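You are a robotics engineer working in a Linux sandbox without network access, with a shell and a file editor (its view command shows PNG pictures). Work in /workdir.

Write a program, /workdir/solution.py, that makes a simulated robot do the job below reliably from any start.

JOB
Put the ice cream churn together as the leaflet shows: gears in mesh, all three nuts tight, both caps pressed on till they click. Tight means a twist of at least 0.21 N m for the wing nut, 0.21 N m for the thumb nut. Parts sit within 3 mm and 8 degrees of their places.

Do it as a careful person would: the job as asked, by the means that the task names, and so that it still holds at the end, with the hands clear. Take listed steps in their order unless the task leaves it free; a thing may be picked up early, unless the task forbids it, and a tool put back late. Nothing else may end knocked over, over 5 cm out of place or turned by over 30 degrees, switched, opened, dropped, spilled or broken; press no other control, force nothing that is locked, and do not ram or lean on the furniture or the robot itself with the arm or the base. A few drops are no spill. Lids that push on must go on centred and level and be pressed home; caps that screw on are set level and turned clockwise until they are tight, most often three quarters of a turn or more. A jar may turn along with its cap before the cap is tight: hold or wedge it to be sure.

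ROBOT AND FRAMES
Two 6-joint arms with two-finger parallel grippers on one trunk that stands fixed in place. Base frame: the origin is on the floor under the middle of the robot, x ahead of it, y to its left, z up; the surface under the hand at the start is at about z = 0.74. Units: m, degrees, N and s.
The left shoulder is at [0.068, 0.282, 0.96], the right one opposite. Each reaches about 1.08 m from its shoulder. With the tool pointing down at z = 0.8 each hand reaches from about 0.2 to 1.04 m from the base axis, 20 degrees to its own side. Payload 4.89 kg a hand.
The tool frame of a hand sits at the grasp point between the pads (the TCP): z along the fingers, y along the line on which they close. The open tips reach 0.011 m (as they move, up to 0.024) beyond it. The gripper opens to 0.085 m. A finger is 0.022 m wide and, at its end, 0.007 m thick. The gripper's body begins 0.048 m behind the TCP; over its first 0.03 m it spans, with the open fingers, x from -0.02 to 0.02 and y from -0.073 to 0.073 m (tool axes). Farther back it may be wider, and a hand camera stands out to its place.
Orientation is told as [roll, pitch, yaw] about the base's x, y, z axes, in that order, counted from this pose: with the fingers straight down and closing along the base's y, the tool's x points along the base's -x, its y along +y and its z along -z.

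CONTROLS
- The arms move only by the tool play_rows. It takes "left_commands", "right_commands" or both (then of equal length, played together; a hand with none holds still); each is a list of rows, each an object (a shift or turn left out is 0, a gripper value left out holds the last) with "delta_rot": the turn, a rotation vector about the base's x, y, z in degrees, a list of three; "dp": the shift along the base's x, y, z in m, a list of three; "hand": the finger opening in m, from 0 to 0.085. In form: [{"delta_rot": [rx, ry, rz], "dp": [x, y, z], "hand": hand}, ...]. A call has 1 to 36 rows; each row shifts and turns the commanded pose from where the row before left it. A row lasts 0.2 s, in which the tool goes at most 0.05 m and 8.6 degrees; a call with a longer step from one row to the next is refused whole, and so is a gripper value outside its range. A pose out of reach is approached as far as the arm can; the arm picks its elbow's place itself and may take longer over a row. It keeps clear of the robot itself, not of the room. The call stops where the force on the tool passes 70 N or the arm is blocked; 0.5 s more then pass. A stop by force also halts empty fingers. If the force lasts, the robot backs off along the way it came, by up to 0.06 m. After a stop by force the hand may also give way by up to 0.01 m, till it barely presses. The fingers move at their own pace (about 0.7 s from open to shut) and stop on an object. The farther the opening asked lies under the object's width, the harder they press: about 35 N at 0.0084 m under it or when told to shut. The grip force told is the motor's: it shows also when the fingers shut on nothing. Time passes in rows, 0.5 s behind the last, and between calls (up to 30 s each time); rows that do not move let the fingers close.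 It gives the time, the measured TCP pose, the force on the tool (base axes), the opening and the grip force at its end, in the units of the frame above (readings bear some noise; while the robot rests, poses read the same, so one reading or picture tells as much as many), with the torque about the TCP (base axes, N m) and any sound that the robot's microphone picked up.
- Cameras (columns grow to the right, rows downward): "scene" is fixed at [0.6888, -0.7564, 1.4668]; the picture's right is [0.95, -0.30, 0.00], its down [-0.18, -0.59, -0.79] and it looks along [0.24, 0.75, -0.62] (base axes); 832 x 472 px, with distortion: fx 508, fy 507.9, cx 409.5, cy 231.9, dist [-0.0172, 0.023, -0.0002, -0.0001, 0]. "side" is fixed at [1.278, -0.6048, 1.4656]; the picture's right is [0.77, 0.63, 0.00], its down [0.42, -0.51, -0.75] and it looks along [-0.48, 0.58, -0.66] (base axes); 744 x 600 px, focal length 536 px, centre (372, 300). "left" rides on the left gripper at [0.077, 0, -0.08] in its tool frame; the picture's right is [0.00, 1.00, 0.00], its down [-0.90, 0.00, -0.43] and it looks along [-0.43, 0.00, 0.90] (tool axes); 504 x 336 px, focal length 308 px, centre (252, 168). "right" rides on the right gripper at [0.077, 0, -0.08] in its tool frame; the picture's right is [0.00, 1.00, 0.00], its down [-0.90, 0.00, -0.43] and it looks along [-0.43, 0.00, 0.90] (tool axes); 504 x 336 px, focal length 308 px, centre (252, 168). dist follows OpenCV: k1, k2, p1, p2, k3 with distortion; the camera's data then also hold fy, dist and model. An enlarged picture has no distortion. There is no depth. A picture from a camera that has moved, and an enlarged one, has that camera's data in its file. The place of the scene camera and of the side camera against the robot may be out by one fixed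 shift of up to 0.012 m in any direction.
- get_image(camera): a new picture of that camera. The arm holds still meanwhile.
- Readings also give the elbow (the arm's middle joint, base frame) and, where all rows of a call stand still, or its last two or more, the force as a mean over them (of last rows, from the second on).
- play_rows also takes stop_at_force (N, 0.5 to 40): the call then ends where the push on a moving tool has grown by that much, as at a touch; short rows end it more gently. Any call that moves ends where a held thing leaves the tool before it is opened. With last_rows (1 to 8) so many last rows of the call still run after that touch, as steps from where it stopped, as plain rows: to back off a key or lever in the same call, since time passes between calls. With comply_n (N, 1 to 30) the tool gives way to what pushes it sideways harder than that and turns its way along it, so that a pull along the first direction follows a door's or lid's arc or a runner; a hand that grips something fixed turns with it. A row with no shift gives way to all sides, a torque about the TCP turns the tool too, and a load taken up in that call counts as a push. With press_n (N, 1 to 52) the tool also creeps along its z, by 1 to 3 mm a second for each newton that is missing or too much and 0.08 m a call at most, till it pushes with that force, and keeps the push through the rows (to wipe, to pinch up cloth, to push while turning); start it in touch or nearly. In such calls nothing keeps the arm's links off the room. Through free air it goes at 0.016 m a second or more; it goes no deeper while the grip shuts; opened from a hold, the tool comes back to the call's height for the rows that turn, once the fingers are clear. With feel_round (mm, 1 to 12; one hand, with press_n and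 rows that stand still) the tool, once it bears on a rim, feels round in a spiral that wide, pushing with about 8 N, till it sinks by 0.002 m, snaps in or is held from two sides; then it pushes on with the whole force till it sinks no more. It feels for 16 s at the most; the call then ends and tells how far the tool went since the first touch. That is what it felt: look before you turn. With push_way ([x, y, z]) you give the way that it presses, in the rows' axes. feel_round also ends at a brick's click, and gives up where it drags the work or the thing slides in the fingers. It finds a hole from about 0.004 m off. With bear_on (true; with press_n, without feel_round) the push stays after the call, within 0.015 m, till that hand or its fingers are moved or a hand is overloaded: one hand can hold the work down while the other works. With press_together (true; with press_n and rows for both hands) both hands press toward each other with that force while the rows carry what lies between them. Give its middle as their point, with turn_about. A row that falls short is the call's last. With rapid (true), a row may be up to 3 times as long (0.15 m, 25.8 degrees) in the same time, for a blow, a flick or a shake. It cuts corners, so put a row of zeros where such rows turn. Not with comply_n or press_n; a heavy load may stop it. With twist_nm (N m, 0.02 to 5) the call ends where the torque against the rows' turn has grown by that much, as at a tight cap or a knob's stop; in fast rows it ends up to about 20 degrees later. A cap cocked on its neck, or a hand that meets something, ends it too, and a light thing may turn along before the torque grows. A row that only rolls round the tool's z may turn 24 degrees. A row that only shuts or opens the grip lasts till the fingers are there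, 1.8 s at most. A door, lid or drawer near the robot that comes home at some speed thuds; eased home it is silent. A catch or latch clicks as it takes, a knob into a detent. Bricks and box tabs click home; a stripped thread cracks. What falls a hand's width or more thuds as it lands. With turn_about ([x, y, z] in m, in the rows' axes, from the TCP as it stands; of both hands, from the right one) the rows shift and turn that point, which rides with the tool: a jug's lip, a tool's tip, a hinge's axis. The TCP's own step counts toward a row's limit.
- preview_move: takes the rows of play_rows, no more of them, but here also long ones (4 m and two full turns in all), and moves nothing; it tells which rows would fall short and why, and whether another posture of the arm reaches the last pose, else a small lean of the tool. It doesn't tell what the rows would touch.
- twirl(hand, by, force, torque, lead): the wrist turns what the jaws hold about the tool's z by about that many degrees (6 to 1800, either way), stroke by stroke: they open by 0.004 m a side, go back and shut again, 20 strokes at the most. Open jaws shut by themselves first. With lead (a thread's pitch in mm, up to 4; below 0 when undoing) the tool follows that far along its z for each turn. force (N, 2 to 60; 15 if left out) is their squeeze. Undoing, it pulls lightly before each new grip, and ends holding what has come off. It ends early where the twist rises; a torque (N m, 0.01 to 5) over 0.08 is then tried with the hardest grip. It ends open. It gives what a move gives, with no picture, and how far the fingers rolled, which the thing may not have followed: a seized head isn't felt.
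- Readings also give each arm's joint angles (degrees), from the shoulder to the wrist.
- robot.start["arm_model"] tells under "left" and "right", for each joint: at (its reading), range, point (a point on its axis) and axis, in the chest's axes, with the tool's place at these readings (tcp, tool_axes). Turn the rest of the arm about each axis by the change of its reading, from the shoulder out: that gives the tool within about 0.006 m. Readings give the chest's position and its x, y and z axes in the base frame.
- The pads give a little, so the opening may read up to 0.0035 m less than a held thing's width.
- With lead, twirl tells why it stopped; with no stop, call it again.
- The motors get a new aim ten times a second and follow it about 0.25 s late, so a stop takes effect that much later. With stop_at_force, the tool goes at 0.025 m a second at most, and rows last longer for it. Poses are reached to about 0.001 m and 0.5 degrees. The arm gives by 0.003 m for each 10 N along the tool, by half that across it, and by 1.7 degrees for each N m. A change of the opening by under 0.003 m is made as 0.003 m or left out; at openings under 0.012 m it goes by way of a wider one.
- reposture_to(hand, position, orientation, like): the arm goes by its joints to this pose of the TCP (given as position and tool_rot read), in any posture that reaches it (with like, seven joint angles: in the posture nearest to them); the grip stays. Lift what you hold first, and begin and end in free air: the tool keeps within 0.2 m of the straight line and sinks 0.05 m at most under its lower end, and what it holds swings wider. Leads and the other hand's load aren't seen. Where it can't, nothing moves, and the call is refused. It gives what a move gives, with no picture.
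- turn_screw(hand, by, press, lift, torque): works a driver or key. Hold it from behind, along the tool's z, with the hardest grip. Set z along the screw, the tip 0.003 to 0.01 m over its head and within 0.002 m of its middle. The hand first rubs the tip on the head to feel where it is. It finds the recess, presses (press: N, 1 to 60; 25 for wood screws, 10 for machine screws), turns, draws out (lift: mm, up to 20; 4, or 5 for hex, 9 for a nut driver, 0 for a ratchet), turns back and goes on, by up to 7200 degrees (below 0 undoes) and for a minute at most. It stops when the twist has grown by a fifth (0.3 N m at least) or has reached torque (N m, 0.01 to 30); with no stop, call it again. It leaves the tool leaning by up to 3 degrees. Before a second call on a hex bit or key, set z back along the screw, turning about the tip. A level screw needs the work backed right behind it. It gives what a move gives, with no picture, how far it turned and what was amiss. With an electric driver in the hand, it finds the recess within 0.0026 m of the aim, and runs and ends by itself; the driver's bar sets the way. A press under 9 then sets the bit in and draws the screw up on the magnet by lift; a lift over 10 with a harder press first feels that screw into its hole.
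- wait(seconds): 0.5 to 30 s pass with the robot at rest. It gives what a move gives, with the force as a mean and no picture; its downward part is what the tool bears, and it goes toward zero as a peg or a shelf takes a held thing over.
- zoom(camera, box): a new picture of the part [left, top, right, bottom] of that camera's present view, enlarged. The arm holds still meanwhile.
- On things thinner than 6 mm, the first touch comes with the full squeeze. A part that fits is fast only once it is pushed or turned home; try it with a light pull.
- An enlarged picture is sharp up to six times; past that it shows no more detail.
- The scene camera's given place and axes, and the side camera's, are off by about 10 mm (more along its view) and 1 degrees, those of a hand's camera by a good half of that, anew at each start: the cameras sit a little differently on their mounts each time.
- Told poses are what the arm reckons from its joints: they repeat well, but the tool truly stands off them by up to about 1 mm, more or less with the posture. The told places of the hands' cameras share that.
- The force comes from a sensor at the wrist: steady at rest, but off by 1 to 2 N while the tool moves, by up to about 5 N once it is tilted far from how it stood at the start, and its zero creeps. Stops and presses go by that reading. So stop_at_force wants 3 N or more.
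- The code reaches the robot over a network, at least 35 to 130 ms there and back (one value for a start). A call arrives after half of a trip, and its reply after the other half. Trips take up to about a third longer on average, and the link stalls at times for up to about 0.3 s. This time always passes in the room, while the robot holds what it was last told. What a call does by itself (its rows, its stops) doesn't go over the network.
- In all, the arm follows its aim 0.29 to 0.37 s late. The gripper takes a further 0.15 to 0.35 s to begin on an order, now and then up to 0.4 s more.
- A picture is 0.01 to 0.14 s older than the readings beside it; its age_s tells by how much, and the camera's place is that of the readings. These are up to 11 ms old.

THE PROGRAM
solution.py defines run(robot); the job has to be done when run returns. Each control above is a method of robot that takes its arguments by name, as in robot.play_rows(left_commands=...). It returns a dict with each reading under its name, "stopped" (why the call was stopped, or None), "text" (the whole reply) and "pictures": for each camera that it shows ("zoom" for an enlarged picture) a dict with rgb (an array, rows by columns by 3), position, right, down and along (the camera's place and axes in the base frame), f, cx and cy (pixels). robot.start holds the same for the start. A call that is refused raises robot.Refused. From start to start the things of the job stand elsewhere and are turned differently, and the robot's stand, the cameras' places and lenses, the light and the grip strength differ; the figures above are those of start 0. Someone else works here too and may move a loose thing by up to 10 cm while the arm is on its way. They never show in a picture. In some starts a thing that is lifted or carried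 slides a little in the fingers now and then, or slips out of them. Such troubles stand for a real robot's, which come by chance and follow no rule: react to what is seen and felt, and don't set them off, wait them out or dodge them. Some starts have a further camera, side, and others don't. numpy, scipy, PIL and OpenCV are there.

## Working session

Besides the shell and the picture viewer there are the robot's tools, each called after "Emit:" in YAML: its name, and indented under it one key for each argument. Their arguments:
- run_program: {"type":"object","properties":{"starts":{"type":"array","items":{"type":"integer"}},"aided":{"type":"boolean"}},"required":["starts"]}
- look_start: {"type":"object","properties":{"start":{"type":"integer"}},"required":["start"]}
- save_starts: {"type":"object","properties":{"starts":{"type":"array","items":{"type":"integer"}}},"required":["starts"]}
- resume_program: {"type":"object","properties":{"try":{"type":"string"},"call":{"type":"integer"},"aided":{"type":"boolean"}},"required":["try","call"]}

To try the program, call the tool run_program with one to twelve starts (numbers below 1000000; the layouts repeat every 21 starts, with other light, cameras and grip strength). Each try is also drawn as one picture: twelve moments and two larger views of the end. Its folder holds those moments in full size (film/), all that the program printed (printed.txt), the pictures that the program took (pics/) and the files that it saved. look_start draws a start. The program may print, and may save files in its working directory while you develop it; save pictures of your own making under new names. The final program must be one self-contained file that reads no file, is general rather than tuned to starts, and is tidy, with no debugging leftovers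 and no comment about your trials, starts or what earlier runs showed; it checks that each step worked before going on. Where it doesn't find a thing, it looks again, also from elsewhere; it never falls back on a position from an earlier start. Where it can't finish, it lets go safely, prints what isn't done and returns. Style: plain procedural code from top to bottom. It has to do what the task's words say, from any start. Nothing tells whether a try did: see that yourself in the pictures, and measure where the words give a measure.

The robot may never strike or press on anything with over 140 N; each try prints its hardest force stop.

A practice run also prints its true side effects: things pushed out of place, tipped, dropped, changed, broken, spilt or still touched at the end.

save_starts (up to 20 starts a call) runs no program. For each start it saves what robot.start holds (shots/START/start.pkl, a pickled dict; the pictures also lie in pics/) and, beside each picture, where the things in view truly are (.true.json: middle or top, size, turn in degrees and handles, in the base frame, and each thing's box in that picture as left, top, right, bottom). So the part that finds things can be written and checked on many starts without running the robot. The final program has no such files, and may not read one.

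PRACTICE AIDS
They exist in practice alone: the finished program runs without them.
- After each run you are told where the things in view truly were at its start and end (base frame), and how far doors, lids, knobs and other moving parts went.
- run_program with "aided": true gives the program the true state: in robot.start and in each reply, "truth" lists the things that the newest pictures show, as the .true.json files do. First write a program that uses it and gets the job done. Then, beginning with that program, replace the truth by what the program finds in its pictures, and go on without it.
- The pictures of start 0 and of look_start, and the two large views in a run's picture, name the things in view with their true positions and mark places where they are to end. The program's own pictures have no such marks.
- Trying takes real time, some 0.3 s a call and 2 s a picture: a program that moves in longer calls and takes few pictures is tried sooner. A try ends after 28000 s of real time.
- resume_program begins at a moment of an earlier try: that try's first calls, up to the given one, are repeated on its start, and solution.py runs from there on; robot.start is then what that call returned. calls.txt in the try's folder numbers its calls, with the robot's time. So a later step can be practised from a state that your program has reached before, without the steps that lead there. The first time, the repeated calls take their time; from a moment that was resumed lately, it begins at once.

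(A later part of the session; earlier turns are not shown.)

```bash
cd /workdir && cat src/10_geometry.py src/20_shapes.py src/30_fit.py
```

```text
import cv2
import numpy as np
from scipy.optimize import least_squares
from scipy.spatial.transform import Rotation

MM = 0.001
UP = np.array([0.0, 0.0, 1.0])


# ---------------------------------------------------------------- poses (4 x 4 matrices, base frame)

def frame(position=(0, 0, 0), turn=(0, 0, 0)):
    """A pose from a position and a rotation vector in degrees."""
    pose = np.eye(4)
    pose[:3, :3] = Rotation.from_rotvec(np.array(turn, float), degrees=True).as_matrix()
    pose[:3, 3] = position
    return pose


def upright(x, y, z, yaw=0.0):
    return frame((x, y, z), (0, 0, yaw))


def inverse(pose):
    return np.linalg.inv(pose)


def apply(pose, points):
    return np.asarray(points, float) @ pose[:3, :3].T + pose[:3, 3]


def shifted(pose, shift):
    return frame(shift) @ pose


def turned(pose, turn, about=None):
    """The pose turned by a rotation vector in base axes, about a point (its own origin if left out)."""
    about = pose[:3, 3] if about is None else np.asarray(about, float)
    return frame(about) @ frame(turn=turn) @ frame(-about) @ pose


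def turn_between(first, second):
    return Rotation.from_matrix(second[:3, :3] @ first[:3, :3].T).as_rotvec(degrees=True)


def yaw_of(pose):
    return np.degrees(np.arctan2(pose[1, 0], pose[0, 0]))


def lean_of(pose):
    return np.degrees(np.arccos(np.clip(pose[2, 2], -1, 1)))


def toppled(pose):
    return lean_of(pose) > 45


def wrap(angle, period=360.0):
    return (angle + period / 2) % period - period / 2


def heading(angle):
    return np.array([np.cos(np.radians(angle)), np.sin(np.radians(angle)), 0.0])


def bearing(vector):
    return np.degrees(np.arctan2(vector[1], vector[0]))


def gap(first, second):
    """The level distance between two points."""
    return float(np.hypot(first[0] - second[0], first[1] - second[1]))


# ---------------------------------------------------------------- shapes (given in mm, z up from the foot)
# A shape is a list of items: edges that show in a picture, round walls that show as
# silhouettes, and solids that hide what lies behind them.

def ring(radius, z, x=0.0, y=0.0, count=48):
    angle = (np.arange(count) + 0.5) * 2 * np.pi / count
    cos, sin, zero = np.cos(angle), np.sin(angle), np.zeros(count)
    points = np.stack([x + radius * cos, y + radius * sin, z + zero], 1)
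    return [("edge", points * MM, np.stack([-sin, cos, zero], 1))]


def line(start, end, count=8):
    start, end = np.array(start, float), np.array(end, float)
    share = (np.arange(count)[:, None] + 1.0) / (count + 1)
    along = (end - start) / np.linalg.norm(end - start)
    return [("edge", (start + share * (end - start)) * MM, np.tile(along, (count, 1)))]


def rectangle(length, width, z, x=0.0, y=0.0, counts=(8, 8)):
    corners = [(x + a * length / 2, y + b * width / 2, z) for a, b in ((1, 1), (-1, 1), (-1, -1), (1, -1))]
    return [item for i in range(4) for item in line(corners[i], corners[(i + 1) % 4], counts[i % 2])]


def polygon(radius, z, sides, count):
    corners = [radius * heading(360.0 * i / sides) + z * UP for i in range(sides + 1)]
    return [item for i in range(sides) for item in line(corners[i], corners[i + 1], count)]


def wall(radius, low, high, x=0.0, y=0.0, count=8, top_radius=None):
    radii = np.linspace(radius, top_radius or radius, count + 2)[1:-1]
    heights = np.linspace(low, high, count + 2)[1:-1]
    return [("wall", np.array([x, y]) * MM, radii * MM, heights * MM)]


def round_solid(radius, low, high, x=0.0, y=0.0, bore=0.0):
    return [("round", np.array([x, y, radius, bore, low, high]) * MM)]


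def box_solid(length, width, low, high, x=0.0, y=0.0):
    return [("box", np.array([x - length / 2, y - width / 2, low]) * MM,
             np.array([x + length / 2, y + width / 2, high]) * MM)]


def cylinder(radius, low, high, x=0.0, y=0.0, count=48):
    return (ring(radius, high, x, y, count) + wall(radius, low, high, x, y, count // 6)
            + round_solid(radius, low, high, x, y))


def pin(radius, low, high, chamfer, x=0.0):
    return (wall(radius, low, high - chamfer, x, count=10) + ring(radius, high - chamfer, x, count=20)
            + ring(radius - chamfer, high, x, count=24)
            + round_solid(radius, low, high - chamfer, x) + round_solid(radius - chamfer, low, high, x))


def block(length, width, low, high, x=0.0, y=0.0, counts=(8, 8)):
    return rectangle(length, width, high, x, y, counts) + box_solid(length, width, low, high, x, y)


def box_edges(length, width, low, high, x=0.0, counts=(8, 8, 3)):
    """The lower and the upright edges of a box."""
    corners = [(x + a * length / 2, b * width / 2) for a in (1, -1) for b in (1, -1)]
    return (rectangle(length, width, low, x, 0, counts)
            + [item for corner in corners for item in line((*corner, low), (*corner, high), counts[2])])


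def teeth(count, root, tip, z, root_width, tip_width):
    """The flanks and gaps of a gear's top face; one tooth points along x."""
    items = []
    for i in range(count):
        place = frame(turn=(0, 0, 360.0 * i / count))
        for side in (1, -1):
            items += line(*apply(place, [(root, side * root_width / 2, z), (tip, side * tip_width / 2, z)]), 3)
    return items


def patch(colour, points, leans=(0, 45)):
    """Points that show in a colour while the part leans within that range."""
    return [("patch", np.array(points, float) * MM, colour, leans)]


def patches(shape, pose):
    return [item[1:3] for item in shape if item[0] == "patch" and item[3][0] <= lean_of(pose) <= item[3][1]]


def dots(radius, z, x=0.0, y=0.0, count=8):
    return ring(radius, z, x, y, count)[0][1] / MM


def hidden(shape, points, eye):
    """Which points (shape's frame) the shape's solids hide from the eye."""
    ray = eye - points
    ray[np.abs(ray) < 1e-9] = 1e-9
    result = np.zeros(len(points), bool)
    slack = 0.3 * MM
    for item in shape:
        if item[0] == "box":
            a, b = (item[1] + slack - points) / ray, (item[2] - slack - points) / ray
            result |= np.maximum(np.minimum(a, b).max(1), 0) < np.minimum(np.maximum(a, b).min(1), 1)
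        elif item[0] == "round":
            x, y, radius, bore, low, high = item[1]
            a, b = (low + slack - points[:, 2]) / ray[:, 2], (high - slack - points[:, 2]) / ray[:, 2]
            first, last = np.maximum(np.minimum(a, b), 0), np.minimum(np.maximum(a, b), 1)
            offset, level = points[:, :2] - (x, y), ray[:, :2]
            nearest = np.clip(-(offset * level).sum(1) / (level ** 2).sum(1), first, last)
            reach = [np.linalg.norm(offset + share[:, None] * level, axis=1) for share in (nearest, first, last)]
            outside_bore = np.maximum(reach[1], reach[2]) > bore + slack if bore else True
            result |= (first < last) & (reach[0] < radius - slack) & outside_bore
    return result


def outline(shape, eye):
    """Points and tangents of the shape's edges and silhouettes, for an eye in the shape's frame."""
    points, tangents = [], []
    for item in shape:
        if item[0] == "edge":
            points.append(item[1])
            tangents.append(item[2])
        elif item[0] == "wall":
            _, centre, radii, heights = item
            to_eye = eye[:2] - centre
            slope = (radii[-1] - radii[0]) / (heights[-1] - heights[0])
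            at_eye = radii[0] + slope * (eye[2] - heights[0])
            spread = np.arccos(np.clip(at_eye / np.linalg.norm(to_eye), -1, 1))
            for angle in np.arctan2(to_eye[1], to_eye[0]) + np.array([spread, -spread]):
                out = np.array([np.cos(angle), np.sin(angle)])
                points.append(np.column_stack([centre + radii[:, None] * out, heights]))
                tangents.append(np.tile([*(slope * out), 1.0], (len(radii), 1)))
    return np.vstack(points), np.vstack(tangents)


def corners_of(box, margin=0.0):
    return np.stack(np.meshgrid(*zip(box[1] - margin, box[2] + margin)), -1).reshape(-1, 3)


def extent_of(shape, pose):
    """How far the shape reaches, on the level, from its own origin."""
    return np.linalg.norm(outline(shape, np.ones(3))[0] @ pose[:2, :3].T, axis=1).max()


def depth_outside(shape, points):
    """How far the points (shape's frame) lie outside the shape's solids; below zero inside."""
    result = np.full(len(points), np.inf)
    for item in shape:
        if item[0] == "box":
            beyond = np.maximum(item[1] - points, points - item[2])
        elif item[0] == "round":
            x, y, radius, bore, low, high = item[1]
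            out = np.hypot(points[:, 0] - x, points[:, 1] - y)
            beyond = np.column_stack([np.maximum(out - radius, bore - out if bore else -1.0),
                                      np.maximum(low - points[:, 2], points[:, 2] - high)])
        else:
            continue
        result = np.minimum(result, np.linalg.norm(np.maximum(beyond, 0), axis=1) + np.minimum(beyond.max(1), 0))
    return result


def skin(shape, spacing):
    """Points spread over the shape's solids."""
    def spread(low, high):
        return np.linspace(low, high, int(np.ceil((high - low) / spacing)) + 1)

    points = []
    for item in shape:
        if item[0] == "box":
            grid = np.stack(np.meshgrid(*map(spread, item[1], item[2])), -1).reshape(-1, 3)
            points.append(grid[((grid == item[1]) | (grid == item[2])).any(1)])
        elif item[0] == "round":
            x, y, radius, bore, low, high = item[1]
            for r in spread(bore, radius):
                angles = np.linspace(0, 2 * np.pi, int(2 * np.pi * r / spacing) + 4, endpoint=False)
                for z in spread(low, high) if r in (radius, bore) else (high,):
                    points.append(np.column_stack([x + r * np.cos(angles), y + r * np.sin(angles), z + 0 * angles]))
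    return np.vstack(points)


# ---------------------------------------------------------------- the parts of the churn

def tub_shape():
    shape = (polygon(96.2, 135, 18, 4) + polygon(86, 135, 18, 4) + round_solid(94, 110, 135, bore=85)
             + round_solid(89, 55, 110, bore=81) + round_solid(83, 0, 55, bore=76) + round_solid(80, 0, 12)
             + patch("wood", dots(91, 135, count=18)) + patch("wood", dots(80, 100, count=9)))
    for side in (1, -1):
        x = 110.0 * side
        shape += (block(29.3, 31.9, 144, 150, x - 0.7 * side) + box_solid(6, 32, 95, 144, 95.5 * side)
                  + pin(3.04, 150, 172.8, 1, x) + patch("green", dots(10, 150, x, count=6)))
    return shape


def can_shape():
    return (ring(44.8, 118, count=96) + ring(48, 118) + ring(48, 0) + wall(48, 0, 118, count=12)
            + round_solid(48, 0, 118, bore=45) + round_solid(48, 0, 4)
            + ring(12.5, 15, count=24) + ring(8.3, 15, count=24)
            + patch("dark", dots(45, 105, count=12)) + patch("pale", dots(46.5, 118, count=12)))


def dasher_shape():
    shape = (wall(5, 18.5, 67) + wall(5, 79.5, 143, count=16) + ring(5, 143, count=16) + round_solid(5, 0, 143)
             + block(6.72, 6.72, 143, 160.6, counts=(4, 4)) + pin(3.24, 160.6, 171.3, 1)
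             + patch("steel", [(0, 0, z) for z in (100, 120, 140, 160)]))
    shape += [item for x in (3.36, -3.36) for y in (3.36, -3.36) for item in line((x, y, 143), (x, y, 160.6), 8)]
    for low, high in ((9, 18.5), (67.5, 79.5)):
        shape += block(83.8, 15.9, low, high, counts=(16, 5)) + rectangle(83.8, 15.9, low, counts=(8, 3))
        shape += patch("steel", [(x, 0, high) for x in (-20, -12, 12, 20)])
        for x in (32, -32):
            shape += rectangle(14.6, 6.6, high, x, counts=(5, 3))
    return shape


def slat_shape():
    return (block(13.7, 5.7, 0, 90, counts=(8, 5)) + box_edges(13.7, 5.7, 0, 90, counts=(8, 5, 12))
            + patch("wood", [(0, 0, z) for z in (30, 50, 70, 90)]))


def stand_shape():
    return (block(110, 120, 0, 24, counts=(16, 16)) + rectangle(110, 120, 0)
            + patch("wood", [(x, y, 24) for x in (-48, 0, 48) for y in (-53, -10, 53)])
            + [item for x in (25, -25) for item in rectangle(16, 8, 24, x, -30, (4, 3))])


def lid_shape():
    return (ring(51, 9.5, count=72) + round_solid(51, 6, 9.5) + round_solid(44, 0, 6) + cylinder(13.8, 9.5, 23.7)
            + ring(5.7, 23.7, count=32) + patch("dark", dots(2.5, 23.7, count=4))
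            + patch("pale", dots(40, 9.5)) + patch("pale", dots(10, 23.7, count=4)))


def frame_shape():
    return (block(252, 40, 0, 10, counts=(40, 10)) + ring(5.5, 10, count=24)
            + ring(3.5, 10, 110, count=16) + ring(3.5, 10, -110, count=16) + pin(5.08, 10, 42.3, 1.05, 50)
            + patch("green", [(x, y, 10) for x in range(-120, 121, 30) for y in (-14, 14)]))


def wing_nut_shape():
    shape = (cylinder(8, 0, 9.4, count=32) + ring(8, 0, count=24) + ring(3.35, 9.4, count=24)
             + patch("dark", dots(1.2, 9.4, count=3)) + patch("steel", [(0, 6, 9.4), (0, -6, 9.4)]))
    for side in (1, -1):
        shape += (rectangle(5, 3.7, 18.6, 13.4 * side, counts=(4, 3)) + box_solid(5, 4, 7, 18.6, 13.5 * side)
                  + box_solid(4, 4, 3, 13, 9 * side) + patch("steel", [(13 * side, 0, 17), (10 * side, 0, 12)]))
        for y in (1.9, -1.9):
            shape += line((6 * side, y, 9.4), (11 * side, y, 18.6), 4) + line((16 * side, y, 8), (16 * side, y, 18.6), 4)
    return shape


def small_gear_shape():
    return (teeth(16, 17.5, 22.4, 8.3, 4.5, 1.45) + round_solid(21.5, 0, 8.3) + cylinder(13.7, 8.3, 36.3)
            + block(16.7, 16.7, 36.3, 44.6) + pin(3.08, 44.6, 57.1, 1)
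            + patch("red", dots(17, 8.3)) + patch("red", dots(11, 36.3)))


def large_gear_shape():
    return (teeth(24, 27.5, 32.5, 8.6, 4.6, 1.55) + round_solid(32, 0, 8.6) + block(22, 22, 8.6, 18.4)
            + rectangle(7.4, 7.4, 18.4, counts=(6, 6)) + patch("cream", dots(22, 8.6)) + patch("dark", dots(1, 18.4, count=2)))


def crank_shape():
    return (block(29.7, 29.7, 0, 10) + rectangle(29.7, 29.7, 0, counts=(5, 5)) + rectangle(17.7, 17.7, 10)
            + block(61, 15.9, 0, 9, 45.3, counts=(16, 5)) + pin(4.03, 9, 56.1, 1.2, 66)
            + patch("green", [(12, 12, 10), (12, -12, 10), (-12, 12, 10), (-12, -12, 10), (-12, 0, 10)])
            + patch("green", [(x, 0, 9) for x in (22, 34, 46, 56, 73)]))


def cap_shape(colour):
    return (cylinder(8.9, 0, 11.8) + ring(8.9, 0) + ring(7, 13.9) + round_solid(7, 11.8, 13.9)
            + patch(colour, dots(5, 13.9)))


def thumb_nut_shape():
    return (ring(13.7, 0, count=72) + round_solid(13.7, 0, 2) + ring(13.1, 14.8, count=29) + round_solid(13, 2, 14.8)
            + ring(3.65, 14.8, count=32) + patch("black", dots(9.5, 15)))


def grip_shape():
    return (cylinder(11.85, 0, 36) + ring(11.85, 0) + ring(5.7, 36, count=24) + ring(4.5, 35, count=16)
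            + patch("brown", dots(9, 36)) + patch("brown", [(0, 0, 8), (0, 0, 16)]) + patch("dark", dots(1.5, 35, count=2)))


def tip_reach(opening):
    """How far the finger tips stand beyond the TCP."""
    return 0.024 - 0.057 + np.sqrt(0.057 ** 2 - (opening / 2 - 0.0063) ** 2)


def gripper_shape(opening):
    """Fingers, linkage, body and camera, in the tool's frame."""
    half, tip = opening / MM / 2, tip_reach(opening) / MM
    shape = (box_solid(40, 80, -100, -48) + round_solid(40, -280, -95) + box_solid(36, 30, -120, -84, 80)
             + box_solid(26, 38, -126, -84, -45))
    for side in (1, -1):
        shape += (box_solid(22, 7, tip - 37.5, tip, 0, side * (half + 3.5))
                  + box_solid(15, 13, tip - 43, tip - 7, 0, side * (half + 6.5))
                  + box_solid(36, 33, tip - 62, tip - 43, 0, side * (half + 16.5))
                  + box_solid(28, 30, tip - 108, tip - 62, 0, side * (49 + 0.3 * half)))
    return shape


# kind: its shape and the angle after which it looks the same (0: round)
KINDS = {
    "tub": (tub_shape(), 180), "can": (can_shape(), 0), "stand": (stand_shape(), 360),
    "dasher": (dasher_shape(), 180), "slat": (slat_shape(), 180), "lid": (lid_shape(), 0),
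    "frame": (frame_shape(), 360), "wing nut": (wing_nut_shape(), 180), "large gear": (large_gear_shape(), 90),
    "small gear": (small_gear_shape(), 90), "crank": (crank_shape(), 360), "shaft cap": (cap_shape("gold"), 0),
    "thumb nut": (thumb_nut_shape(), 0), "grip": (grip_shape(), 0), "grip cap": (cap_shape("red"), 0),
    "gripper": (gripper_shape(0.008), 360),
}

FALLEN, ON_SIDE, OVERTURNED = (45, 180), (45, 150), (150, 180)


def fallen_cap(colour):
    return (ring(3.4, 0, count=24) + patch(colour, dots(4, 6, count=6), ON_SIDE)
            + patch(colour, dots(6.5, 0), OVERTURNED) + patch("dark", dots(1, 0, count=2), OVERTURNED))


# kind: the turns that lay it into the poses in which it can come to rest, and the edges and colours that show only then
RESTS = {
    "can": ([(90, 0, 0)], patch("busy", np.vstack([dots(48, 0), dots(48, 118)]), FALLEN)),
    "dasher": ([(90, 0, 0), (0, 90, 0)],
               box_edges(83.8, 15.9, 9, 18.5)[4:] + box_edges(83.8, 15.9, 67.5, 79.5)[4:] + ring(5, 0, count=16)
               + patch("busy", [(0, 0, z) for z in range(10, 171, 20)] + [(x, 0, z) for x in (40, -40) for z in (14, 73)], FALLEN)),
    "slat": ([(90, 0, 0), (0, 90, 0)], patch("wood", [(0, 0, z) for z in range(5, 90, 10)], FALLEN)),
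    "frame": ([(90, 0, 0), (-90, 0, 0)], box_edges(252, 40, 0, 10, counts=(40, 10, 3))
              + patch("green", [(x, y, 5) for x in range(-120, 121, 30) for y in (-12, 12)], FALLEN)),
    "wing nut": ([(90, 0, 0), (88, 16, 16), (88, -16, -16), (180, 0, 0)],
                 ring(3.35, 0, count=16) + patch("busy", [(0, 0, 5), (13, 0, 14), (-13, 0, 14)], FALLEN)),
    "large gear": ([(180, 0, 0), (90, 0, 0)], teeth(24, 27.5, 32.5, 0, 4.6, 1.55) + rectangle(7.4, 7.4, 0, counts=(6, 6))
                   + patch("cream", dots(22, 3), FALLEN)),
    "small gear": ([(104, 0, 0)], teeth(16, 17.5, 22.4, 0, 4.5, 1.45) + ring(5.5, 0, count=20)
                   + patch("red", np.vstack([dots(15, 4, count=4), dots(8, 18, count=4), dots(8, 32, count=4)]), FALLEN)),
    "crank": ([(96, 0, 0), (-96, 0, 0), (0, 150, 0)], box_edges(61, 15.9, 0, 9, 45.3, (16, 5, 3))
              + box_edges(29.7, 29.7, 0, 10)[4:] + rectangle(17.7, 17.7, 0)
              + patch("green", [(0, 12, 5), (0, -12, 5), (-12, 0, 5)] + [(x, 0, 4.5) for x in (14, 30, 46, 60, 72)], FALLEN)),
    "shaft cap": ([(90, 0, 0), (180, 0, 0)], fallen_cap("gold")),
    "grip cap": ([(90, 0, 0), (180, 0, 0)], fallen_cap("red")),
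    "thumb nut": ([(92, 0, 0), (180, 0, 0)], ring(3.65, 0, count=32) + ring(13.7, 2, count=36)
                  + patch("black", dots(8, 10), ON_SIDE) + patch("gold", dots(9, 0), OVERTURNED)),
    "grip": ([(90, 0, 0), (180, 0, 0)], ring(4.5, 0, count=24)
             + patch("brown", [(0, 0, z) for z in (8, 14, 22, 28)], ON_SIDE) + patch("brown", dots(8.5, 0), OVERTURNED)),
}


# ---------------------------------------------------------------- fitting shapes to pictures

CAMERA_SWAY = 0.00025


def project(view, points, camera=None):
    local = apply(inverse(view["camera"] if camera is None else camera), points)
    return view["centre"] + view["f"] * local[..., :2] / np.maximum(local[..., 2:], 1e-3)


def inside(view, pixels):
    margin = view.get("margin", 3)
    width, height = view["size"]
    return ((pixels[..., 0] >= margin) & (pixels[..., 0] < width - 1 - margin)
            & (pixels[..., 1] >= margin) & (pixels[..., 1] < height - 1 - margin))


def sample(image, pixels):
    pixels = pixels.astype(np.float32)
    return cv2.remap(image, pixels[..., 0], pixels[..., 1], cv2.INTER_LINEAR, borderMode=cv2.BORDER_REPLICATE)


def lens_of(taken):
    return {"f": taken["f"], "centre": np.array([taken["cx"], taken["cy"]]) - 0.5, "size": taken["rgb"].shape[1::-1]}


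def finger_mask(view, tool, opening):
    """The pixels that the camera's own gripper covers."""
    mask = np.zeros(view["size"][::-1], np.uint8)
    for item in gripper_shape(opening)[4:]:
        corners = corners_of(item, 0.7 * MM)
        corners[:, 2] = np.maximum(corners[:, 2], -0.085)
        pixels = np.clip(project(view, apply(tool, corners)), -2e4, 2e4).astype(np.int32)
        cv2.fillConvexPoly(mask, cv2.convexHull(pixels), 1)
    return mask > 0


def make_view(taken, tool, opening, correction):
    """A picture ready for fitting. The camera's place comes from the tool's reading, its axes from the picture."""
    told = tool @ MOUNT
    told[:3, :3] = Rotation.from_matrix(np.column_stack([taken[k] for k in ("right", "down", "along")])).as_matrix()
    image = cv2.GaussianBlur(np.log(taken["rgb"].astype(np.float32) + 40.0), (0, 0), 0.8)
    view = dict(lens_of(taken), told=told, camera=told @ correction, rgb=taken["rgb"], image=image, screens=[], tool=tool, opening=opening)
    view["fingers"] = finger_mask(view, tool, opening)
    return view


def visible_edges(view, shape, pose, camera=None):
    """The shape's outline points that the view shows: points (shape's frame), pixels, normals, mask."""
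    camera = view["camera"] if camera is None else camera
    eye = apply(inverse(pose), camera[:3, 3])
    points, tangents = outline(shape, eye)
    pixels = project(view, apply(pose, points), camera)
    along = project(view, apply(pose, points + tangents * 1e-4), camera) - pixels
    normals = along[:, ::-1] * (1, -1) / (np.linalg.norm(along, axis=1, keepdims=True) + 1e-12)
    shown = inside(view, pixels) & ~hidden(shape, points, eye)
    if "margin" not in view:
        shown[shown] = ~view["fingers"][tuple(pixels[shown, ::-1].astype(int).T)]
    for other, place in view["screens"]:
        into = inverse(place)
        shown &= ~hidden(other, apply(into @ pose, points), apply(into, camera[:3, 3]))
    return points, pixels, normals, shown


def nearest_edges(view, pixels, normals, spread):
    """For each point the offset (pixels, along its normal) and strength of the best edge close by."""
    steps = np.arange(-np.ceil(2.5 * spread) - 1, np.ceil(2.5 * spread) + 1.25, 0.5)
    across = pixels[:, None] + steps[None, :, None] * normals[:, None]
    tangents = normals[:, None, ::-1] * (1, -1)
    profile = sum(sample(view["image"], across + k * tangents) for k in (-1.5, 0, 1.5)) / 3
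    slope = np.linalg.norm(profile[:, 2:] - profile[:, :-2], axis=2)
    before, here, after = slope[:, :-2], slope[:, 1:-1], slope[:, 2:]
    merit = np.sqrt(here) * np.exp(-0.5 * (steps[2:-2] / spread) ** 2) * (here >= before) * (here > after)
    best = (np.arange(len(pixels)), merit.argmax(1))
    bend = np.minimum(before[best] - 2 * here[best] + after[best], -1e-6)
    offset = steps[2:-2][best[1]] + 0.5 * np.clip(0.5 * (before[best] - after[best]) / bend, -1, 1)
    return offset, here[best] * (merit[best] > 0)


def adjust(layout, loose, spreads=(4, 3, 2, 1.5, 1.2, 1.2)):
    """Find the values for which layout(values), a list of (view, shape, pose, camera), matches the pictures.

    loose gives how far from zero each value may be expected to lie. Returns the values and
    the share of the outline that found an edge."""
    loose = np.array(loose, float)
    values, support = np.zeros(len(loose)), 0.0
    for spread in spreads:
        aims = []
        for view, shape, pose, camera in layout(values):
            points, pixels, normals, shown = visible_edges(view, shape, pose, camera)
            offset, strength = nearest_edges(view, pixels, normals, spread)
            aims.append((points[shown], normals[shown], (pixels + offset[:, None] * normals)[shown], strength[shown]))
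        strength = np.concatenate([aim[3] for aim in aims])
        if len(strength) < 12:
            return values, 0.0

        def misfit(trial):
            return np.concatenate([((project(view, apply(pose, points), camera) - pixels) * normals).sum(1)
                                   for (view, _, pose, camera), (points, normals, pixels, _) in zip(layout(trial), aims)])

        error = misfit(values)
        slopes = np.column_stack([(misfit(values + step * 1e-3) - error) * 1e3 for step in np.diag(loose)])
        trust, step = strength ** 2 / (strength ** 2 + 0.03 ** 2), np.zeros(len(loose))
        for _ in range(5):
            weight = trust / (1 + ((error + slopes @ step) / (0.5 * spread)) ** 2) / 4
            step = -np.linalg.solve((slopes.T * weight) @ slopes + np.eye(len(loose)),
                                    (slopes.T * weight) @ error + values / loose)
        values = values + step * loose
        support = float(np.mean(trust * (np.abs(error + slopes @ step) < 1.2)))
    return values, support


def edge_maps(view, reach):
    """How clearly an edge with each of eight normals passes within reach (pixels) of each pixel."""
    maps = view.setdefault("maps", {})
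    if reach not in maps:
        across, down = (cv2.Sobel(view["image"], cv2.CV_32F, *order, scale=0.125) for order in ((1, 0), (0, 1)))
        angles = np.arange(8, dtype=np.float32) * np.float32(np.pi / 8)
        slopes = [np.linalg.norm(across * np.cos(a) + down * np.sin(a), axis=2) for a in angles]
        layers = []
        for i in range(8):
            pure = np.maximum(slopes[i] - 1.5 * slopes[(i + 4) % 8], 0)
            clear = pure ** 2 / (pure ** 2 + 0.03 ** 2)
            if reach > 1:
                clear = cv2.dilate(clear, np.ones((2 * (reach // 2) + 1,) * 2, np.uint8))
            layers.append(cv2.GaussianBlur(clear, (0, 0), 0.5 * reach))
        maps[reach] = np.stack(layers)
    return maps[reach]


def shifted_pixels(view, points, shifts):
    """The whole pixels of the points under each shift, and which of them are in the picture and free of the fingers."""
    into = inverse(view["camera"])
    local = apply(into, points).astype(np.float32)[None] + (shifts @ into[:3, :3].T).astype(np.float32)[:, None]
    pixels = np.rint(view["centre"] + view["f"] * local[..., :2] / np.maximum(local[..., 2:], 1e-3)).astype(np.int32)
    within = inside(view, pixels)
    pixels *= within[..., None]
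    return pixels, within & ~view["fingers"][pixels[..., 1], pixels[..., 0]]


def scan(view, shape, pose, shifts, reach):
    """For each shift of the pose, the sum of edge evidence along the outline and the number of points in view."""
    total, count = np.zeros(len(shifts)), np.zeros(len(shifts))
    tiles = np.unique(np.rint(shifts[:, :2] / 0.08) @ (1, 1000), return_inverse=True)[1]
    for tile in range(tiles.max() + 1):
        cells = tiles == tile
        middle = shifts[cells].mean(0)
        trial = shifted(pose, middle)
        if len(shifts) > cells.sum() and not inside(dict(view, margin=-120), project(view, trial[:3, 3])):
            continue
        points, _, normals, shown = visible_edges(dict(view, margin=-60), shape, trial)
        pixels, within = shifted_pixels(view, apply(trial, points[shown]), shifts[cells] - middle)
        layer = np.rint(np.arctan2(normals[shown, 1], normals[shown, 0]) * 8 / np.pi).astype(int) % 8
        total[cells] = (edge_maps(view, reach)[layer, pixels[..., 1], pixels[..., 0]] * within).sum(1)
        count[cells] = within.sum(1)
    return total, count


def span(half, step):
    count = int(np.ceil(half / step - 1e-9))
    return np.arange(-count, count + 1) * step


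def search(views, shape, pose, half, yaw_half=0.0, rises=(0.0,), reach=3):
    """The level shift (and yaw, and rise) of the pose at which the shape lies best on the pictures' edges."""
    pixel = min(np.linalg.norm(view["camera"][:3, 3] - pose[:3, 3]) / view["f"] for view in views)
    step = max(reach * pixel, half / 20)
    reach = int(round(step / pixel))
    extent = extent_of(shape, pose)
    shifts = np.stack(np.meshgrid(span(half, step), span(half, step), rises), -1).reshape(-1, 3)
    best = (-1.0, pose)
    for yaw in span(yaw_half, min(np.degrees(1.2 * step / extent), 6.0)):
        trial = turned(pose, (0, 0, yaw))
        total, count = np.sum([scan(view, shape, trial, shifts, reach) for view in views], 0)
        score = total / np.maximum(count, 0.8 * count.max() + 1)
        if score.max() > best[0]:
            best = (float(score.max()), shifted(trial, shifts[score.argmax()]))
    return best[1], best[0]


def nudged(pose, values, about=None):
    """The pose moved by [x, y, z, and a rotation vector in degrees], in base axes."""
    return shifted(turned(pose, values[3:6], about), values[:3])


def refine(views, shape, pose, loose, spreads=(6, 4, 3, 2, 1.5, 1.2, 1.2)):
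    """The pose settled on the pictures' edges; loose holds the six allowances of nudged().

    Each camera may stand a little off its told place."""
    free = np.eye(6)[np.array(loose) > 0]

    def layout(values):
        trial = nudged(pose, values[:len(free)] @ free)
        sways = values[len(free):].reshape(-1, 2)
        return [(view, shape, trial, view["camera"] @ frame((*sway, 0))) for view, sway in zip(views, sways)]

    values, support = adjust(layout, [*(free @ loose), *[CAMERA_SWAY] * 2 * len(views)], spreads)
    return nudged(pose, values[:len(free)] @ free), support
```

```bash
cd /workdir && cat src/35_detect.py src/40_motion.py src/50_world.py
```

```text
# ---------------------------------------------------------------- finding parts in wide pictures

# colour: ranges of hue (degrees), saturation and brightness, against the table's white
COLOURS = {
    "wood": (22, 48, 0.18, 0.9, 0.25, 2.0), "green": (110, 195, 0.28, 1.0, 0.06, 0.65),
    "red": (-15, 9, 0.5, 1.0, 0.14, 2.0), "gold": (33, 56, 0.48, 1.0, 0.25, 1.3),
    "brown": (9, 26, 0.36, 0.9, 0.15, 0.68), "black": (-90, 270, 0.0, 0.6, 0.0, 0.3),
    "dark": (-90, 270, 0.0, 1.0, 0.0, 0.6), "cream": (28, 75, 0.04, 0.35, 0.55, 2.0),
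    "pale": (-90, 270, 0.0, 0.32, 0.4, 3.0), "steel": (-90, 270, 0.0, 0.28, 0.25, 3.0),
}


def colour_map(view, colour):
    """Which pixels have the colour; "busy" stands for any colour close to a clear edge."""
    maps = view.setdefault("maps", {})
    if colour == "busy" and colour not in maps:
        maps[colour] = cv2.dilate((edge_maps(view, 1).max(0) > 0.6).astype(np.float32), np.ones((9, 9), np.uint8))
    if "hsv" not in maps:
        pixels = view["rgb"][::4, ::4].reshape(-1, 3).astype(np.float32) + 1
        greyness = pixels.min(1) / pixels.max(1)
        pale = pixels[greyness >= min(0.62, np.percentile(greyness, 80))]
        white = np.median(pale[pale.sum(1) >= np.median(pale.sum(1))], 0)
        maps["hsv"] = cv2.cvtColor(cv2.GaussianBlur(view["rgb"] / white, (0, 0), 0.6), cv2.COLOR_RGB2HSV)
        maps["hsv"][..., 0] = wrap(maps["hsv"][..., 0] - 90) + 90
    if colour not in maps:
        ranges = np.array(COLOURS[colour])
        mask = ((maps["hsv"] >= ranges[::2]) & (maps["hsv"] <= ranges[1::2])).all(2)
        maps[colour] = cv2.dilate(mask.astype(np.float32), np.ones((2, 2), np.uint8))
    return maps[colour]


def known_mask(view, things):
    """The pixels that the things, a list of (shape, pose), cover."""
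    mask = np.zeros(view["size"][::-1], np.uint8)
    for shape, pose in things:
        for item in (item for item in shape if item[0] in ("box", "round")):
            pixels = np.clip(project(view, apply(pose, skin([item], 0.012))), -2e4, 2e4).astype(np.int32)
            cv2.fillConvexPoly(mask, cv2.convexHull(pixels), 1)
    return cv2.dilate(mask, np.ones((9, 9), np.uint8))


def colour_hits(views, colour, points):
    """For each point, in how many views it has the colour and in how many it shows at all."""
    hits = np.zeros((len(points), 2), np.float32)
    for view in views:
        pixels, within = (part[0] for part in shifted_pixels(view, points, np.zeros((1, 3))))
        cells = pixels[:, 1], pixels[:, 0]
        hits[:, 0] += colour_map(view, colour)[cells] * within * (1 - 0.4 * view["known"][cells] if "known" in view else 1)
        hits[:, 1] += within
    return hits


def colour_share(views, shape, pose, grid, plans):
    """For the pose moved to each point of a level grid, how well its patches have their colours (0 to 1)."""
    step, size, sums = grid[0, 1, 0] - grid[0, 0, 0], grid.shape[1::-1], {}
    for points, colour in patches(shape, pose):
        for x, y, z in apply(pose, points) - pose[:3, 3]:
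            key = (colour, round(z / 0.002))
            if key not in plans:
                plans[key] = colour_hits(views, colour, grid.reshape(-1, 3) + z * UP).reshape(*grid.shape[:2], 2)
            moved = cv2.warpAffine(plans[key], np.array([[1, 0, -x / step], [0, 1, -y / step]]), size)
            sums[colour] = sums.get(colour, 0) + moved
    return np.prod([total[..., 0] / (total[..., 1] + 0.5) for total in sums.values()], 0).ravel() ** (1 / len(sums))


def likeness(views, shape, pose):
    """How well the shape's patches have their colours at the pose (0 to 1)."""
    sums = {}
    for points, colour in patches(shape, pose):
        sums[colour] = sums.get(colour, 0) + colour_hits(views, colour, apply(pose, points)).sum(0)
    return np.prod([hits / (count + 0.5) for hits, count in sums.values()]) ** (1 / len(sums))


def calm(views, shape, pose):
    """1 where the bench around the shape is mostly bare, less amid a tangle of edges such as the leaflet's drawings."""
    body = apply(pose, outline(shape, np.ones(3))[0])
    middle = np.append(body.mean(0)[:2], body[:, 2].min())
    radius = np.linalg.norm((body - middle)[:, :2], axis=1).max() + 0.015
    busy, seen = colour_hits(views, "busy", middle + dots(radius, 0, count=24)).sum(0)
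    return 1 - 0.7 * max(0.0, busy / (seen + 1) - 0.35)


def candidates(views, shape, symmetry, pose, half, others, count):
    """The likeliest places of the shape, as (score, pose), best first.

    The pose is shifted by up to half (x and y) and turned about the upright; others are the
    (shape, pose) of the things whose places are taken."""
    extent = extent_of(shape, pose)
    step = max(0.003, extent / 25)
    turn = np.clip(np.degrees(1.5 * step / extent), 4, 20)
    grid = np.stack(np.meshgrid(span(half[0] + extent, step), span(half[1] + extent, step), 0.0), -1)[:, :, 0]
    shifts = grid.reshape(-1, 3)
    allowed = (np.abs(shifts[:, :2]) <= np.array(half) + step).all(1)
    for other, place in others:
        near = np.flatnonzero(np.hypot(*(shifts + pose[:3, 3] - place[:3, 3])[:, :2].T) < extent_of(other, place) + 0.02)
        feet = shifts[near] + pose[:3, 3] + 0.003 * UP
        allowed[near] &= depth_outside(other, apply(inverse(place), feet)) > 0.002
    plans, likely = {}, []
    trials = [turned(pose, (0, 0, yaw)) for yaw in (np.arange(0, symmetry, turn) if symmetry else [0.0])]
    shares = [colour_share(views, shape, trial, grid + pose[:3, 3], plans) * allowed for trial in trials]
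    least = max(0.3, 0.7 * np.max(shares) * (extent > 0.04 and symmetry > 0))
    for trial, share in zip(trials, shares):
        cells = np.argsort(-share)[:max(500, int(2e5 / len(trials) ** 1.5))]
        cells = cells[share[cells] > least]
        if len(cells):
            total, shown = 0, 0.3 * len(outline(shape, np.ones(3))[0])
            for view in views:
                reach = max(2, int(round(step * view["f"] / (view["camera"][2, 3] - pose[2, 3] + 0.03))))
                evidence, points = scan(view, shape, trial, shifts[cells], reach)
                total, shown = total + evidence, shown + points
            score = total / shown * np.sqrt(share[cells])
            likely += [(score[i], shifted(trial, shifts[cells[i]])) for i in np.argsort(-score)[:150]]
    picked = []
    for _, trial in sorted(likely, key=lambda entry: -entry[0]):
        if len(picked) < count and all(gap(trial[:3, 3], other[:3, 3]) > max(0.015, extent / 3) for other in picked):
            picked.append(trial)
    results = []
    for trial in picked:
        showing = sorted(views, key=lambda view: -visible_edges(view, shape, trial)[3].sum())[:3]
        trial, _ = search(showing, shape, trial, 1.5 * step, 2 * turn * bool(symmetry), reach=2)
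        trial, support = refine(showing, shape, trial, (0.003, 0.003, 0, 0, 0, 4 * bool(symmetry)), spreads=(2, 1.5, 1.2))
        seen = sum(visible_edges(view, shape, trial)[3].mean() for view in showing)
        merit = support * calm(showing, shape, trial) * np.sqrt(likeness(showing, shape, trial) * seen / (seen + 0.25))
        results.append((merit, trial))
    return sorted(results, key=lambda entry: -entry[0])


# ---------------------------------------------------------------- the arms

SIDE = {"left": 1.0, "right": -1.0}
OTHER = {"left": "right", "right": "left"}
DOWN = frame(turn=(0, 180, 0))
MOUNT = frame((0.077, 0, -0.08)) @ frame(turn=(0, -25.4, 0)) @ frame(turn=(0, 0, 90))
ARM_OFFSET, WRIST_LINK, HAND_LENGTH, ARM_LENGTH = 0.134, 0.100, 0.242, 0.817
WRIST_RANGE = 165.0
TABLE_HEIGHT = 0.74

now = {}


class Trouble(Exception):
    """A step did not work."""


def tool_pose(position, yaw=0.0, tilt=0.0):
    """The tool pointing down at that yaw; tilt > 0 swings the fingers away from the camera's side."""
    return frame(position, (0, 0, yaw)) @ frame(turn=(0, -tilt, 0)) @ DOWN


def arm_heading(hand, pose):
    wrist = pose[:3, 3] - HAND_LENGTH * pose[:3, 2] - now["shoulder"][hand]
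    return bearing(wrist) + SIDE[hand] * np.degrees(np.arcsin(min(1.0, ARM_OFFSET / np.hypot(*wrist[:2]))))


def lean_and_yaw(hand, pose):
    """The tool's lean from straight down (a rotation vector) and its yaw on the branch that the wrist has."""
    axis = np.cross(-UP, pose[:3, 2])
    lean = axis / (np.linalg.norm(axis) + 1e-12) * np.degrees(np.arccos(np.clip(-pose[2, 2], -1, 1)))
    facing = arm_heading(hand, pose)
    return lean, facing + wrap(yaw_of(frame(turn=-lean) @ pose @ DOWN) - facing)


def wrist_link(hand, pose):
    """The level normal of the arm's plane, and the direction of the link between the first two wrist joints."""
    normal = heading(arm_heading(hand, pose) + 90)
    link = np.cross(pose[:3, 2], normal)
    return normal, link / np.linalg.norm(link)


def wrist_joints(hand, pose):
    """The two wrist joints behind the tool and the end of the forearm."""
    normal, link = wrist_link(hand, pose)
    second = pose[:3, 3] - HAND_LENGTH * pose[:3, 2]
    first = second - WRIST_LINK * link
    return np.array([second, first, first - ((first - now["shoulder"][hand]) @ normal) * normal])


def stretch(hand, pose):
    """The distance from shoulder to wrist, and the angle of the last joint, with the tool at the pose."""
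    link = wrist_link(hand, pose)[1]
    roll = np.degrees(np.arctan2(link @ pose[:3, 1], -link @ pose[:3, 0]))
    return np.linalg.norm(wrist_joints(hand, pose)[2] - now["shoulder"][hand]), roll


def reachable(hand, pose, spare=0.008):
    length, roll = stretch(hand, pose)
    return length < ARM_LENGTH - spare and abs(roll) < WRIST_RANGE


def note(reply):
    """Take over the readings of a reply."""
    for hand in SIDE:
        if hand + "_position" in reply:
            pose = frame(reply[hand + "_position"])
            pose[:3, :3] = Rotation.from_euler("xyz", reply[hand + "_tool_rot"], degrees=True).as_matrix()
            now["tool"][hand] = pose @ DOWN
            now["force"][hand] = np.array(reply[hand + "_contact_force"])
            now["torque"][hand] = np.array(reply[hand + "_ft_torque"])
            now["opening"][hand] = reply[hand + "_opening"]
    now["reply"] = reply
    return reply


def between(hand, start, end, step=0.04, angle=8.0):
    """Evenly spaced poses from start (left out) to end."""
    (lean0, yaw0), (lean1, yaw1) = lean_and_yaw(hand, start), lean_and_yaw(hand, end)
    shift = end[:3, 3] - start[:3, 3]
    count = int(np.ceil(max(np.linalg.norm(shift) / step, (np.linalg.norm(lean1 - lean0) + abs(yaw1 - yaw0)) / angle) - 1e-4))
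    return [frame(start[:3, 3] + share * shift, lean0 + share * (lean1 - lean0))
            @ frame(turn=(0, 0, yaw0 + share * (yaw1 - yaw0))) @ DOWN for share in np.linspace(0, 1, count + 1)[1:]]


def play(hand, poses, opening=None, **options):
    """Send the tool through the poses, one row each. Returns why it stopped, or None."""
    path = [now["aim"][hand], *poses]
    rows = [{"dp": (end[:3, 3] - start[:3, 3]).tolist(), "delta_rot": turn_between(start, end).tolist()}
            for start, end in zip(path, poses)]
    if opening is not None:
        rows[0]["hand"] = float(np.clip(opening, 0, 0.085))
    for first in range(0, len(rows), 36):
        stopped = note(now["robot"].play_rows(**{hand + "_commands": rows[first:first + 36]}, **options))["stopped"]
        if stopped:
            break
    aim, tool = path[-1], now["tool"][hand]
    if stopped:
        passed = [nudged(start, share * np.append(row["dp"], row["delta_rot"]))
                  for start, row in zip(path, rows) for share in np.linspace(0, 1, 81)]
        aim = min(passed, key=lambda pose: np.linalg.norm(pose[:3] - tool[:3], axis=0) @ (0.02, 0.02, 0.02, 1))
    if "press_n" in options:
        way = np.array(options.get("push_way", tool[:3, 2]))
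        aim = shifted(aim, way * (way @ (tool - aim)[:3, 3]))
    astray = np.linalg.norm((aim - tool)[:3, 3]) > 0.004 or np.linalg.norm(turn_between(aim, tool)) > 2.5
    now["aim"][hand] = tool if astray or "feel_round" in options else aim
    return stopped


def go(hand, *poses, opening=None, step=0.047, angle=8.0, **options):
    """Move in straight lines through the poses."""
    path = [now["aim"][hand]]
    for pose in poses:
        path += between(hand, path[-1], pose, step, angle)
    return play(hand, path[1:] or path, opening, **options)


def move(hand, *poses, **options):
    """Go through the poses in free air."""
    stopped = go(hand, *poses, **options)
    if stopped:
        raise Trouble("the " + hand + " hand was stopped on its way: " + stopped)


def trim(hand, pose, within=0.0004, tries=3):
    """In free air, correct the aim until the measured tool is at the pose."""
    for _ in range(tries):
        miss, twist = pose[:3, 3] - now["tool"][hand][:3, 3], turn_between(now["tool"][hand], pose)
        if np.hypot(*miss[:2]) < within and abs(miss[2]) < 2 * within and np.linalg.norm(twist) < 0.35:
            break
        move(hand, nudged(now["aim"][hand], np.concatenate([miss, twist])))
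    now["aim"][hand] = pose if np.linalg.norm(pose[:3, 3] - now["tool"][hand][:3, 3]) < 0.002 else now["tool"][hand]


def set_jaws(hand, opening):
    play(hand, [now["aim"][hand]], opening)
    return now["opening"][hand]


# ---------------------------------------------------------------- the hand cameras

def camera_at(hand, tool):
    return tool @ MOUNT @ now["correction"][hand]


def picture(hand, points=None, border=0.0):
    """A view from the hand's camera, enlarged around the points (plus a border, in m) if there are any."""
    camera = camera_at(hand, now["tool"][hand])
    if points is None:
        taken = now["robot"].get_image(camera=hand)["pictures"][hand]
    else:
        lens = now["lens"][hand]
        size, pixels = np.array(lens["size"], float), project(lens, points, camera)
        extra = border * lens["f"] / np.linalg.norm(np.mean(points, 0) - camera[:3, 3])
        low, high = np.clip(pixels.min(0) - extra, 0, size), np.clip(pixels.max(0) + extra, 0, size)
        half = size / 2 * np.clip(((high - low) / size).max(), 1 / 6, 1)
        middle = np.clip((low + high) / 2, half, size - half)
        box = [int(round(value)) for value in (*(middle - half), *(middle + half))]
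        taken = now["robot"].zoom(camera=hand, box=box)["pictures"]["zoom"]
    return make_view(taken, now["tool"][hand], now["opening"][hand], now["correction"][hand])


def wake(robot):
    now.clear()
    for key in ("tool", "force", "torque", "opening", "shoulder", "lens", "correction", "table", "parts", "held", "bias"):
        now[key] = {}
    note(robot.start)
    now.update(robot=robot, aim=dict(now["tool"]), fitted=["tub"], views=[], surveys=0, refuted=[], seat=np.zeros(3),
               lost=set(), stowed={"dasher", "slat 1", "slat 2"})
    for hand in SIDE:
        now["shoulder"][hand] = np.array(robot.start["chest position"]) + robot.start["arm_model"][hand]["point"][0]
        now["lens"][hand] = lens_of(robot.start["pictures"][hand])
        now["correction"][hand], now["table"][hand] = np.eye(4), TABLE_HEIGHT


# ---------------------------------------------------------------- where things are, and room for the hands

COARSE_SKINS = {kind: skin(shape, 0.006 if len(skin(shape, 0.006)) < 800 else 0.012) for kind, (shape, _) in KINDS.items()}
SIZES = {kind: np.linalg.norm(points, axis=1).max() for kind, points in COARSE_SKINS.items()}
SKINS = {kind: skin(shape, 0.002 if SIZES[kind] < 0.1 else 0.004) for kind, (shape, _) in KINDS.items()}


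def kind_of(name):
    return name.rstrip(" 12")


def fallen(name):
    return toppled(now["parts"][name])


def shape_of(name, pose=None):
    """A part's shape, with the edges that show as it lies at its known pose or at the one given."""
    lies = toppled(now["parts"][name] if pose is None else pose) and kind_of(name) in RESTS
    return KINDS[kind_of(name)][0] + (RESTS[kind_of(name)][1] if lies else [])


def symmetry_of(name, pose):
    """The turn about the upright after which the part looks the same (0: any)."""
    return KINDS[kind_of(name)][1] if abs(pose[2, 2]) > 0.995 else 360


def pose_of(name):
    for hand, (held, hold) in now["held"].items():
        if held == name:
            return now["tool"][hand] @ hold
    return now["parts"][name]


def scenery(*left_out):
    """The poses, by name, of all known things but those."""
    return {name: pose_of(name) for name in now["parts"] if name not in left_out}


def on_churn(name):
    if name not in now["parts"]:
        return False
    position = pose_of(name)[:3, 3] - pose_of("tub")[:3, 3]
    return position[2] > 0.008 and np.hypot(*position[:2]) < 0.125


def with_load(name):
    """The part, and if it is the tub, all that it carries."""
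    return [name] + [other for other in now["parts"] if name == "tub" and on_churn(other)]


def body_of(name, pose=None):
    return apply(pose_of(name) if pose is None else pose, COARSE_SKINS[kind_of(name)])


def middle_of(name, pose=None):
    body = body_of(name, pose)
    return (body.min(0) + body.max(0)) / 2


def laid(name, pose, spot):
    """The pose shifted so that the part rests on the spot, with its middle over it."""
    foot = np.append(middle_of(name, pose)[:2], apply(pose, SKINS[kind_of(name)])[:, 2].min())
    return shifted(pose, spot - foot)


def cloud_of(places):
    return np.vstack([np.full((1, 3), 9.0)] + [apply(pose, SKINS[kind_of(name)]) for name, pose in places.items()])


def segment_distance(points, start, end):
    along = end - start
    share = np.clip((points - start) @ along / (along @ along + 1e-12), 0, 1)
    return np.linalg.norm(points - start - share[:, None] * along, axis=1)


def hand_room(hand, tool, opening, cloud):
    """The least distance from the gripper and wrist to the cloud's points, and from its bulk to the table."""
    shape = gripper_shape(opening)
    local = apply(inverse(tool), cloud)
    near = local[(local[:, 2] < 0.05) & (np.abs(local[:, 0] - 0.02) < 0.105) & (np.abs(local[:, 1]) < 0.12)]
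    room = min(0.025, depth_outside(shape, near).min(initial=1.0))
    bulk = np.vstack([corners_of(item) for item in shape[:4] if item[0] == "box"])
    room = min(room, apply(tool, bulk)[:, 2].min() - now["table"][hand])
    joints = wrist_joints(hand, tool)
    if joints[:, 2].min() < cloud[1:, 2].max(initial=0) + 0.09:
        room = min(room, *(segment_distance(cloud, a, b).min() - 0.06 for a, b in zip(joints, joints[1:])))
    return min(room, joints[:, 2].min() - 0.06 - now["table"][hand])


def part_room(name, pose, places):
    """The least distance from a part at the pose to the other things."""
    body, room = body_of(name, pose), 0.05
    for other, place in places.items():
        if np.linalg.norm(body - place[:3, 3], axis=1).min() < 0.05 + SIZES[kind_of(other)]:
            room = min(room, depth_outside(shape_of(other, place), apply(inverse(place), body)).min())
    return room


def raised(hand, pose, height):
    """The pose at that height (if it is lower), drawn toward the shoulder as far as the arm needs."""
    pose = shifted(pose, (0, 0, max(0.0, height - pose[2, 3])))
    inward = heading(bearing(now["shoulder"][hand] - pose[:3, 3]))
    while stretch(hand, pose)[0] > ARM_LENGTH - 0.008:
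        pose = shifted(pose, 0.004 * inward)
    return pose


def way_out(hand, pose, opening):
    """The pose, if it is low beside the churn, moved away as far as it takes for the hand to go straight up."""
    if "tub" not in now["parts"] or not 0.1 < gap(pose[:3, 3], pose_of("tub")[:3, 3]) < 0.3:
        return pose
    cloud = cloud_of({name: pose_of(name) for name in now["fitted"]})
    outward = heading(bearing(pose[:3, 3] - pose_of("tub")[:3, 3]))
    heights = np.arange(pose[2, 3] + 0.02, pose_of("tub")[2, 3] + 0.15, 0.02)
    for _ in range(15):
        if all(hand_room(hand, raised(hand, pose, height), opening, cloud) > 0.008 for height in heights):
            break
        pose = shifted(pose, 0.01 * outward)
    return pose


def sagged(steps, free):
    """Way points through every other step, each as low as is free, with gentle slopes between."""
    heights = []
    for tool in steps:
        while free(shifted(tool, -0.015 * UP)):
            tool = shifted(tool, -0.015 * UP)
        heights.append(tool[2, 3])
    points = []
    for i in sorted({*range(0, len(steps), 2), len(steps) - 1}):
        height = np.max(heights - 0.04 * np.maximum(np.abs(np.arange(len(steps)) - i) - 2, 0))
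        points.append(shifted(steps[i], (height - steps[i][2, 3]) * UP))
    return points


def route(hand, goal, opening):
    """Way points to the goal that keep the hand clear of things, and a load as near the bench as they allow."""
    held, hold = now["held"].get(hand, (None, None))
    places = scenery(held)
    cloud = cloud_of(places)

    def free(tool):
        return (hand_room(hand, tool, opening, cloud) > 0.018
                and (not held or part_room(held, tool @ hold, places) > 0.018
                     and body_of(held, tool @ hold)[:, 2].min() > now["table"][hand] + 0.018))

    start, end = (way_out(hand, pose, opening) for pose in (now["aim"][hand], goal))
    for height in np.arange(min(start[2, 3], end[2, 3]), 1.2, 0.02):
        first, last = raised(hand, start, height), raised(hand, end, height)
        steps = [first] + between(hand, first, last, 0.02, 12.0)
        if held:
            bend = shifted(last, 0.55 * (first - last)[:3, 3])
            bend = raised(hand, turned(bend, (0, 0, arm_heading(hand, bend) - arm_heading(hand, last))), 0.0)
            steps = [first] + between(hand, first, bend, 0.022, 8.0) + between(hand, bend, last, 0.022, 8.0)
        if all(map(free, steps)):
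            return [start, *(sagged(steps, free) if held else (first, last)), end, goal]
    raise Trouble("there is no free way for the " + hand + " hand")


def travel(hand, goal, opening=None):
    """Take the hand, and what it holds, to the goal over the top of things."""
    if gap(now["aim"][OTHER[hand]][:3, 3], goal[:3, 3]) < 0.35 and "gripper" not in now["parts"]:
        park(OTHER[hand])
    move(hand, *route(hand, goal, max(now["opening"][hand], opening or 0.0)), opening=opening)


def park(hand):
    goal = tool_pose(now["shoulder"][hand] + (0.48, 0.0, 0.1))
    if gap(now["aim"][hand][:3, 3], goal[:3, 3]) > 0.01:
        move(hand, *route(hand, goal, now["opening"][hand]))


def touch(hand, name, point, reach):
    """Bring the shut finger tips down on a point of a part. Returns the height at which they meet it."""
    cloud, yaw = cloud_of(scenery(name)), lean_and_yaw(hand, now["aim"][hand])[1]
    tools = [tool_pose(point + tip_reach(0.0) * UP, yaw + swing) for swing in (0, 45, -45, 90, -90, 180)]
    tool = max(tools, key=lambda tool: (reachable(hand, tool), min(0.004, hand_room(hand, tool, 0.0, cloud))))
    travel(hand, shifted(tool, reach * UP), 0.0)
    trim(hand, shifted(tool, reach * UP))
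    if not go(hand, shifted(tool, -reach * UP), stop_at_force=4):
        raise Trouble("the " + name + " can't be felt where it should be")
    return now["tool"][hand][2, 3] - tip_reach(0.0)
```

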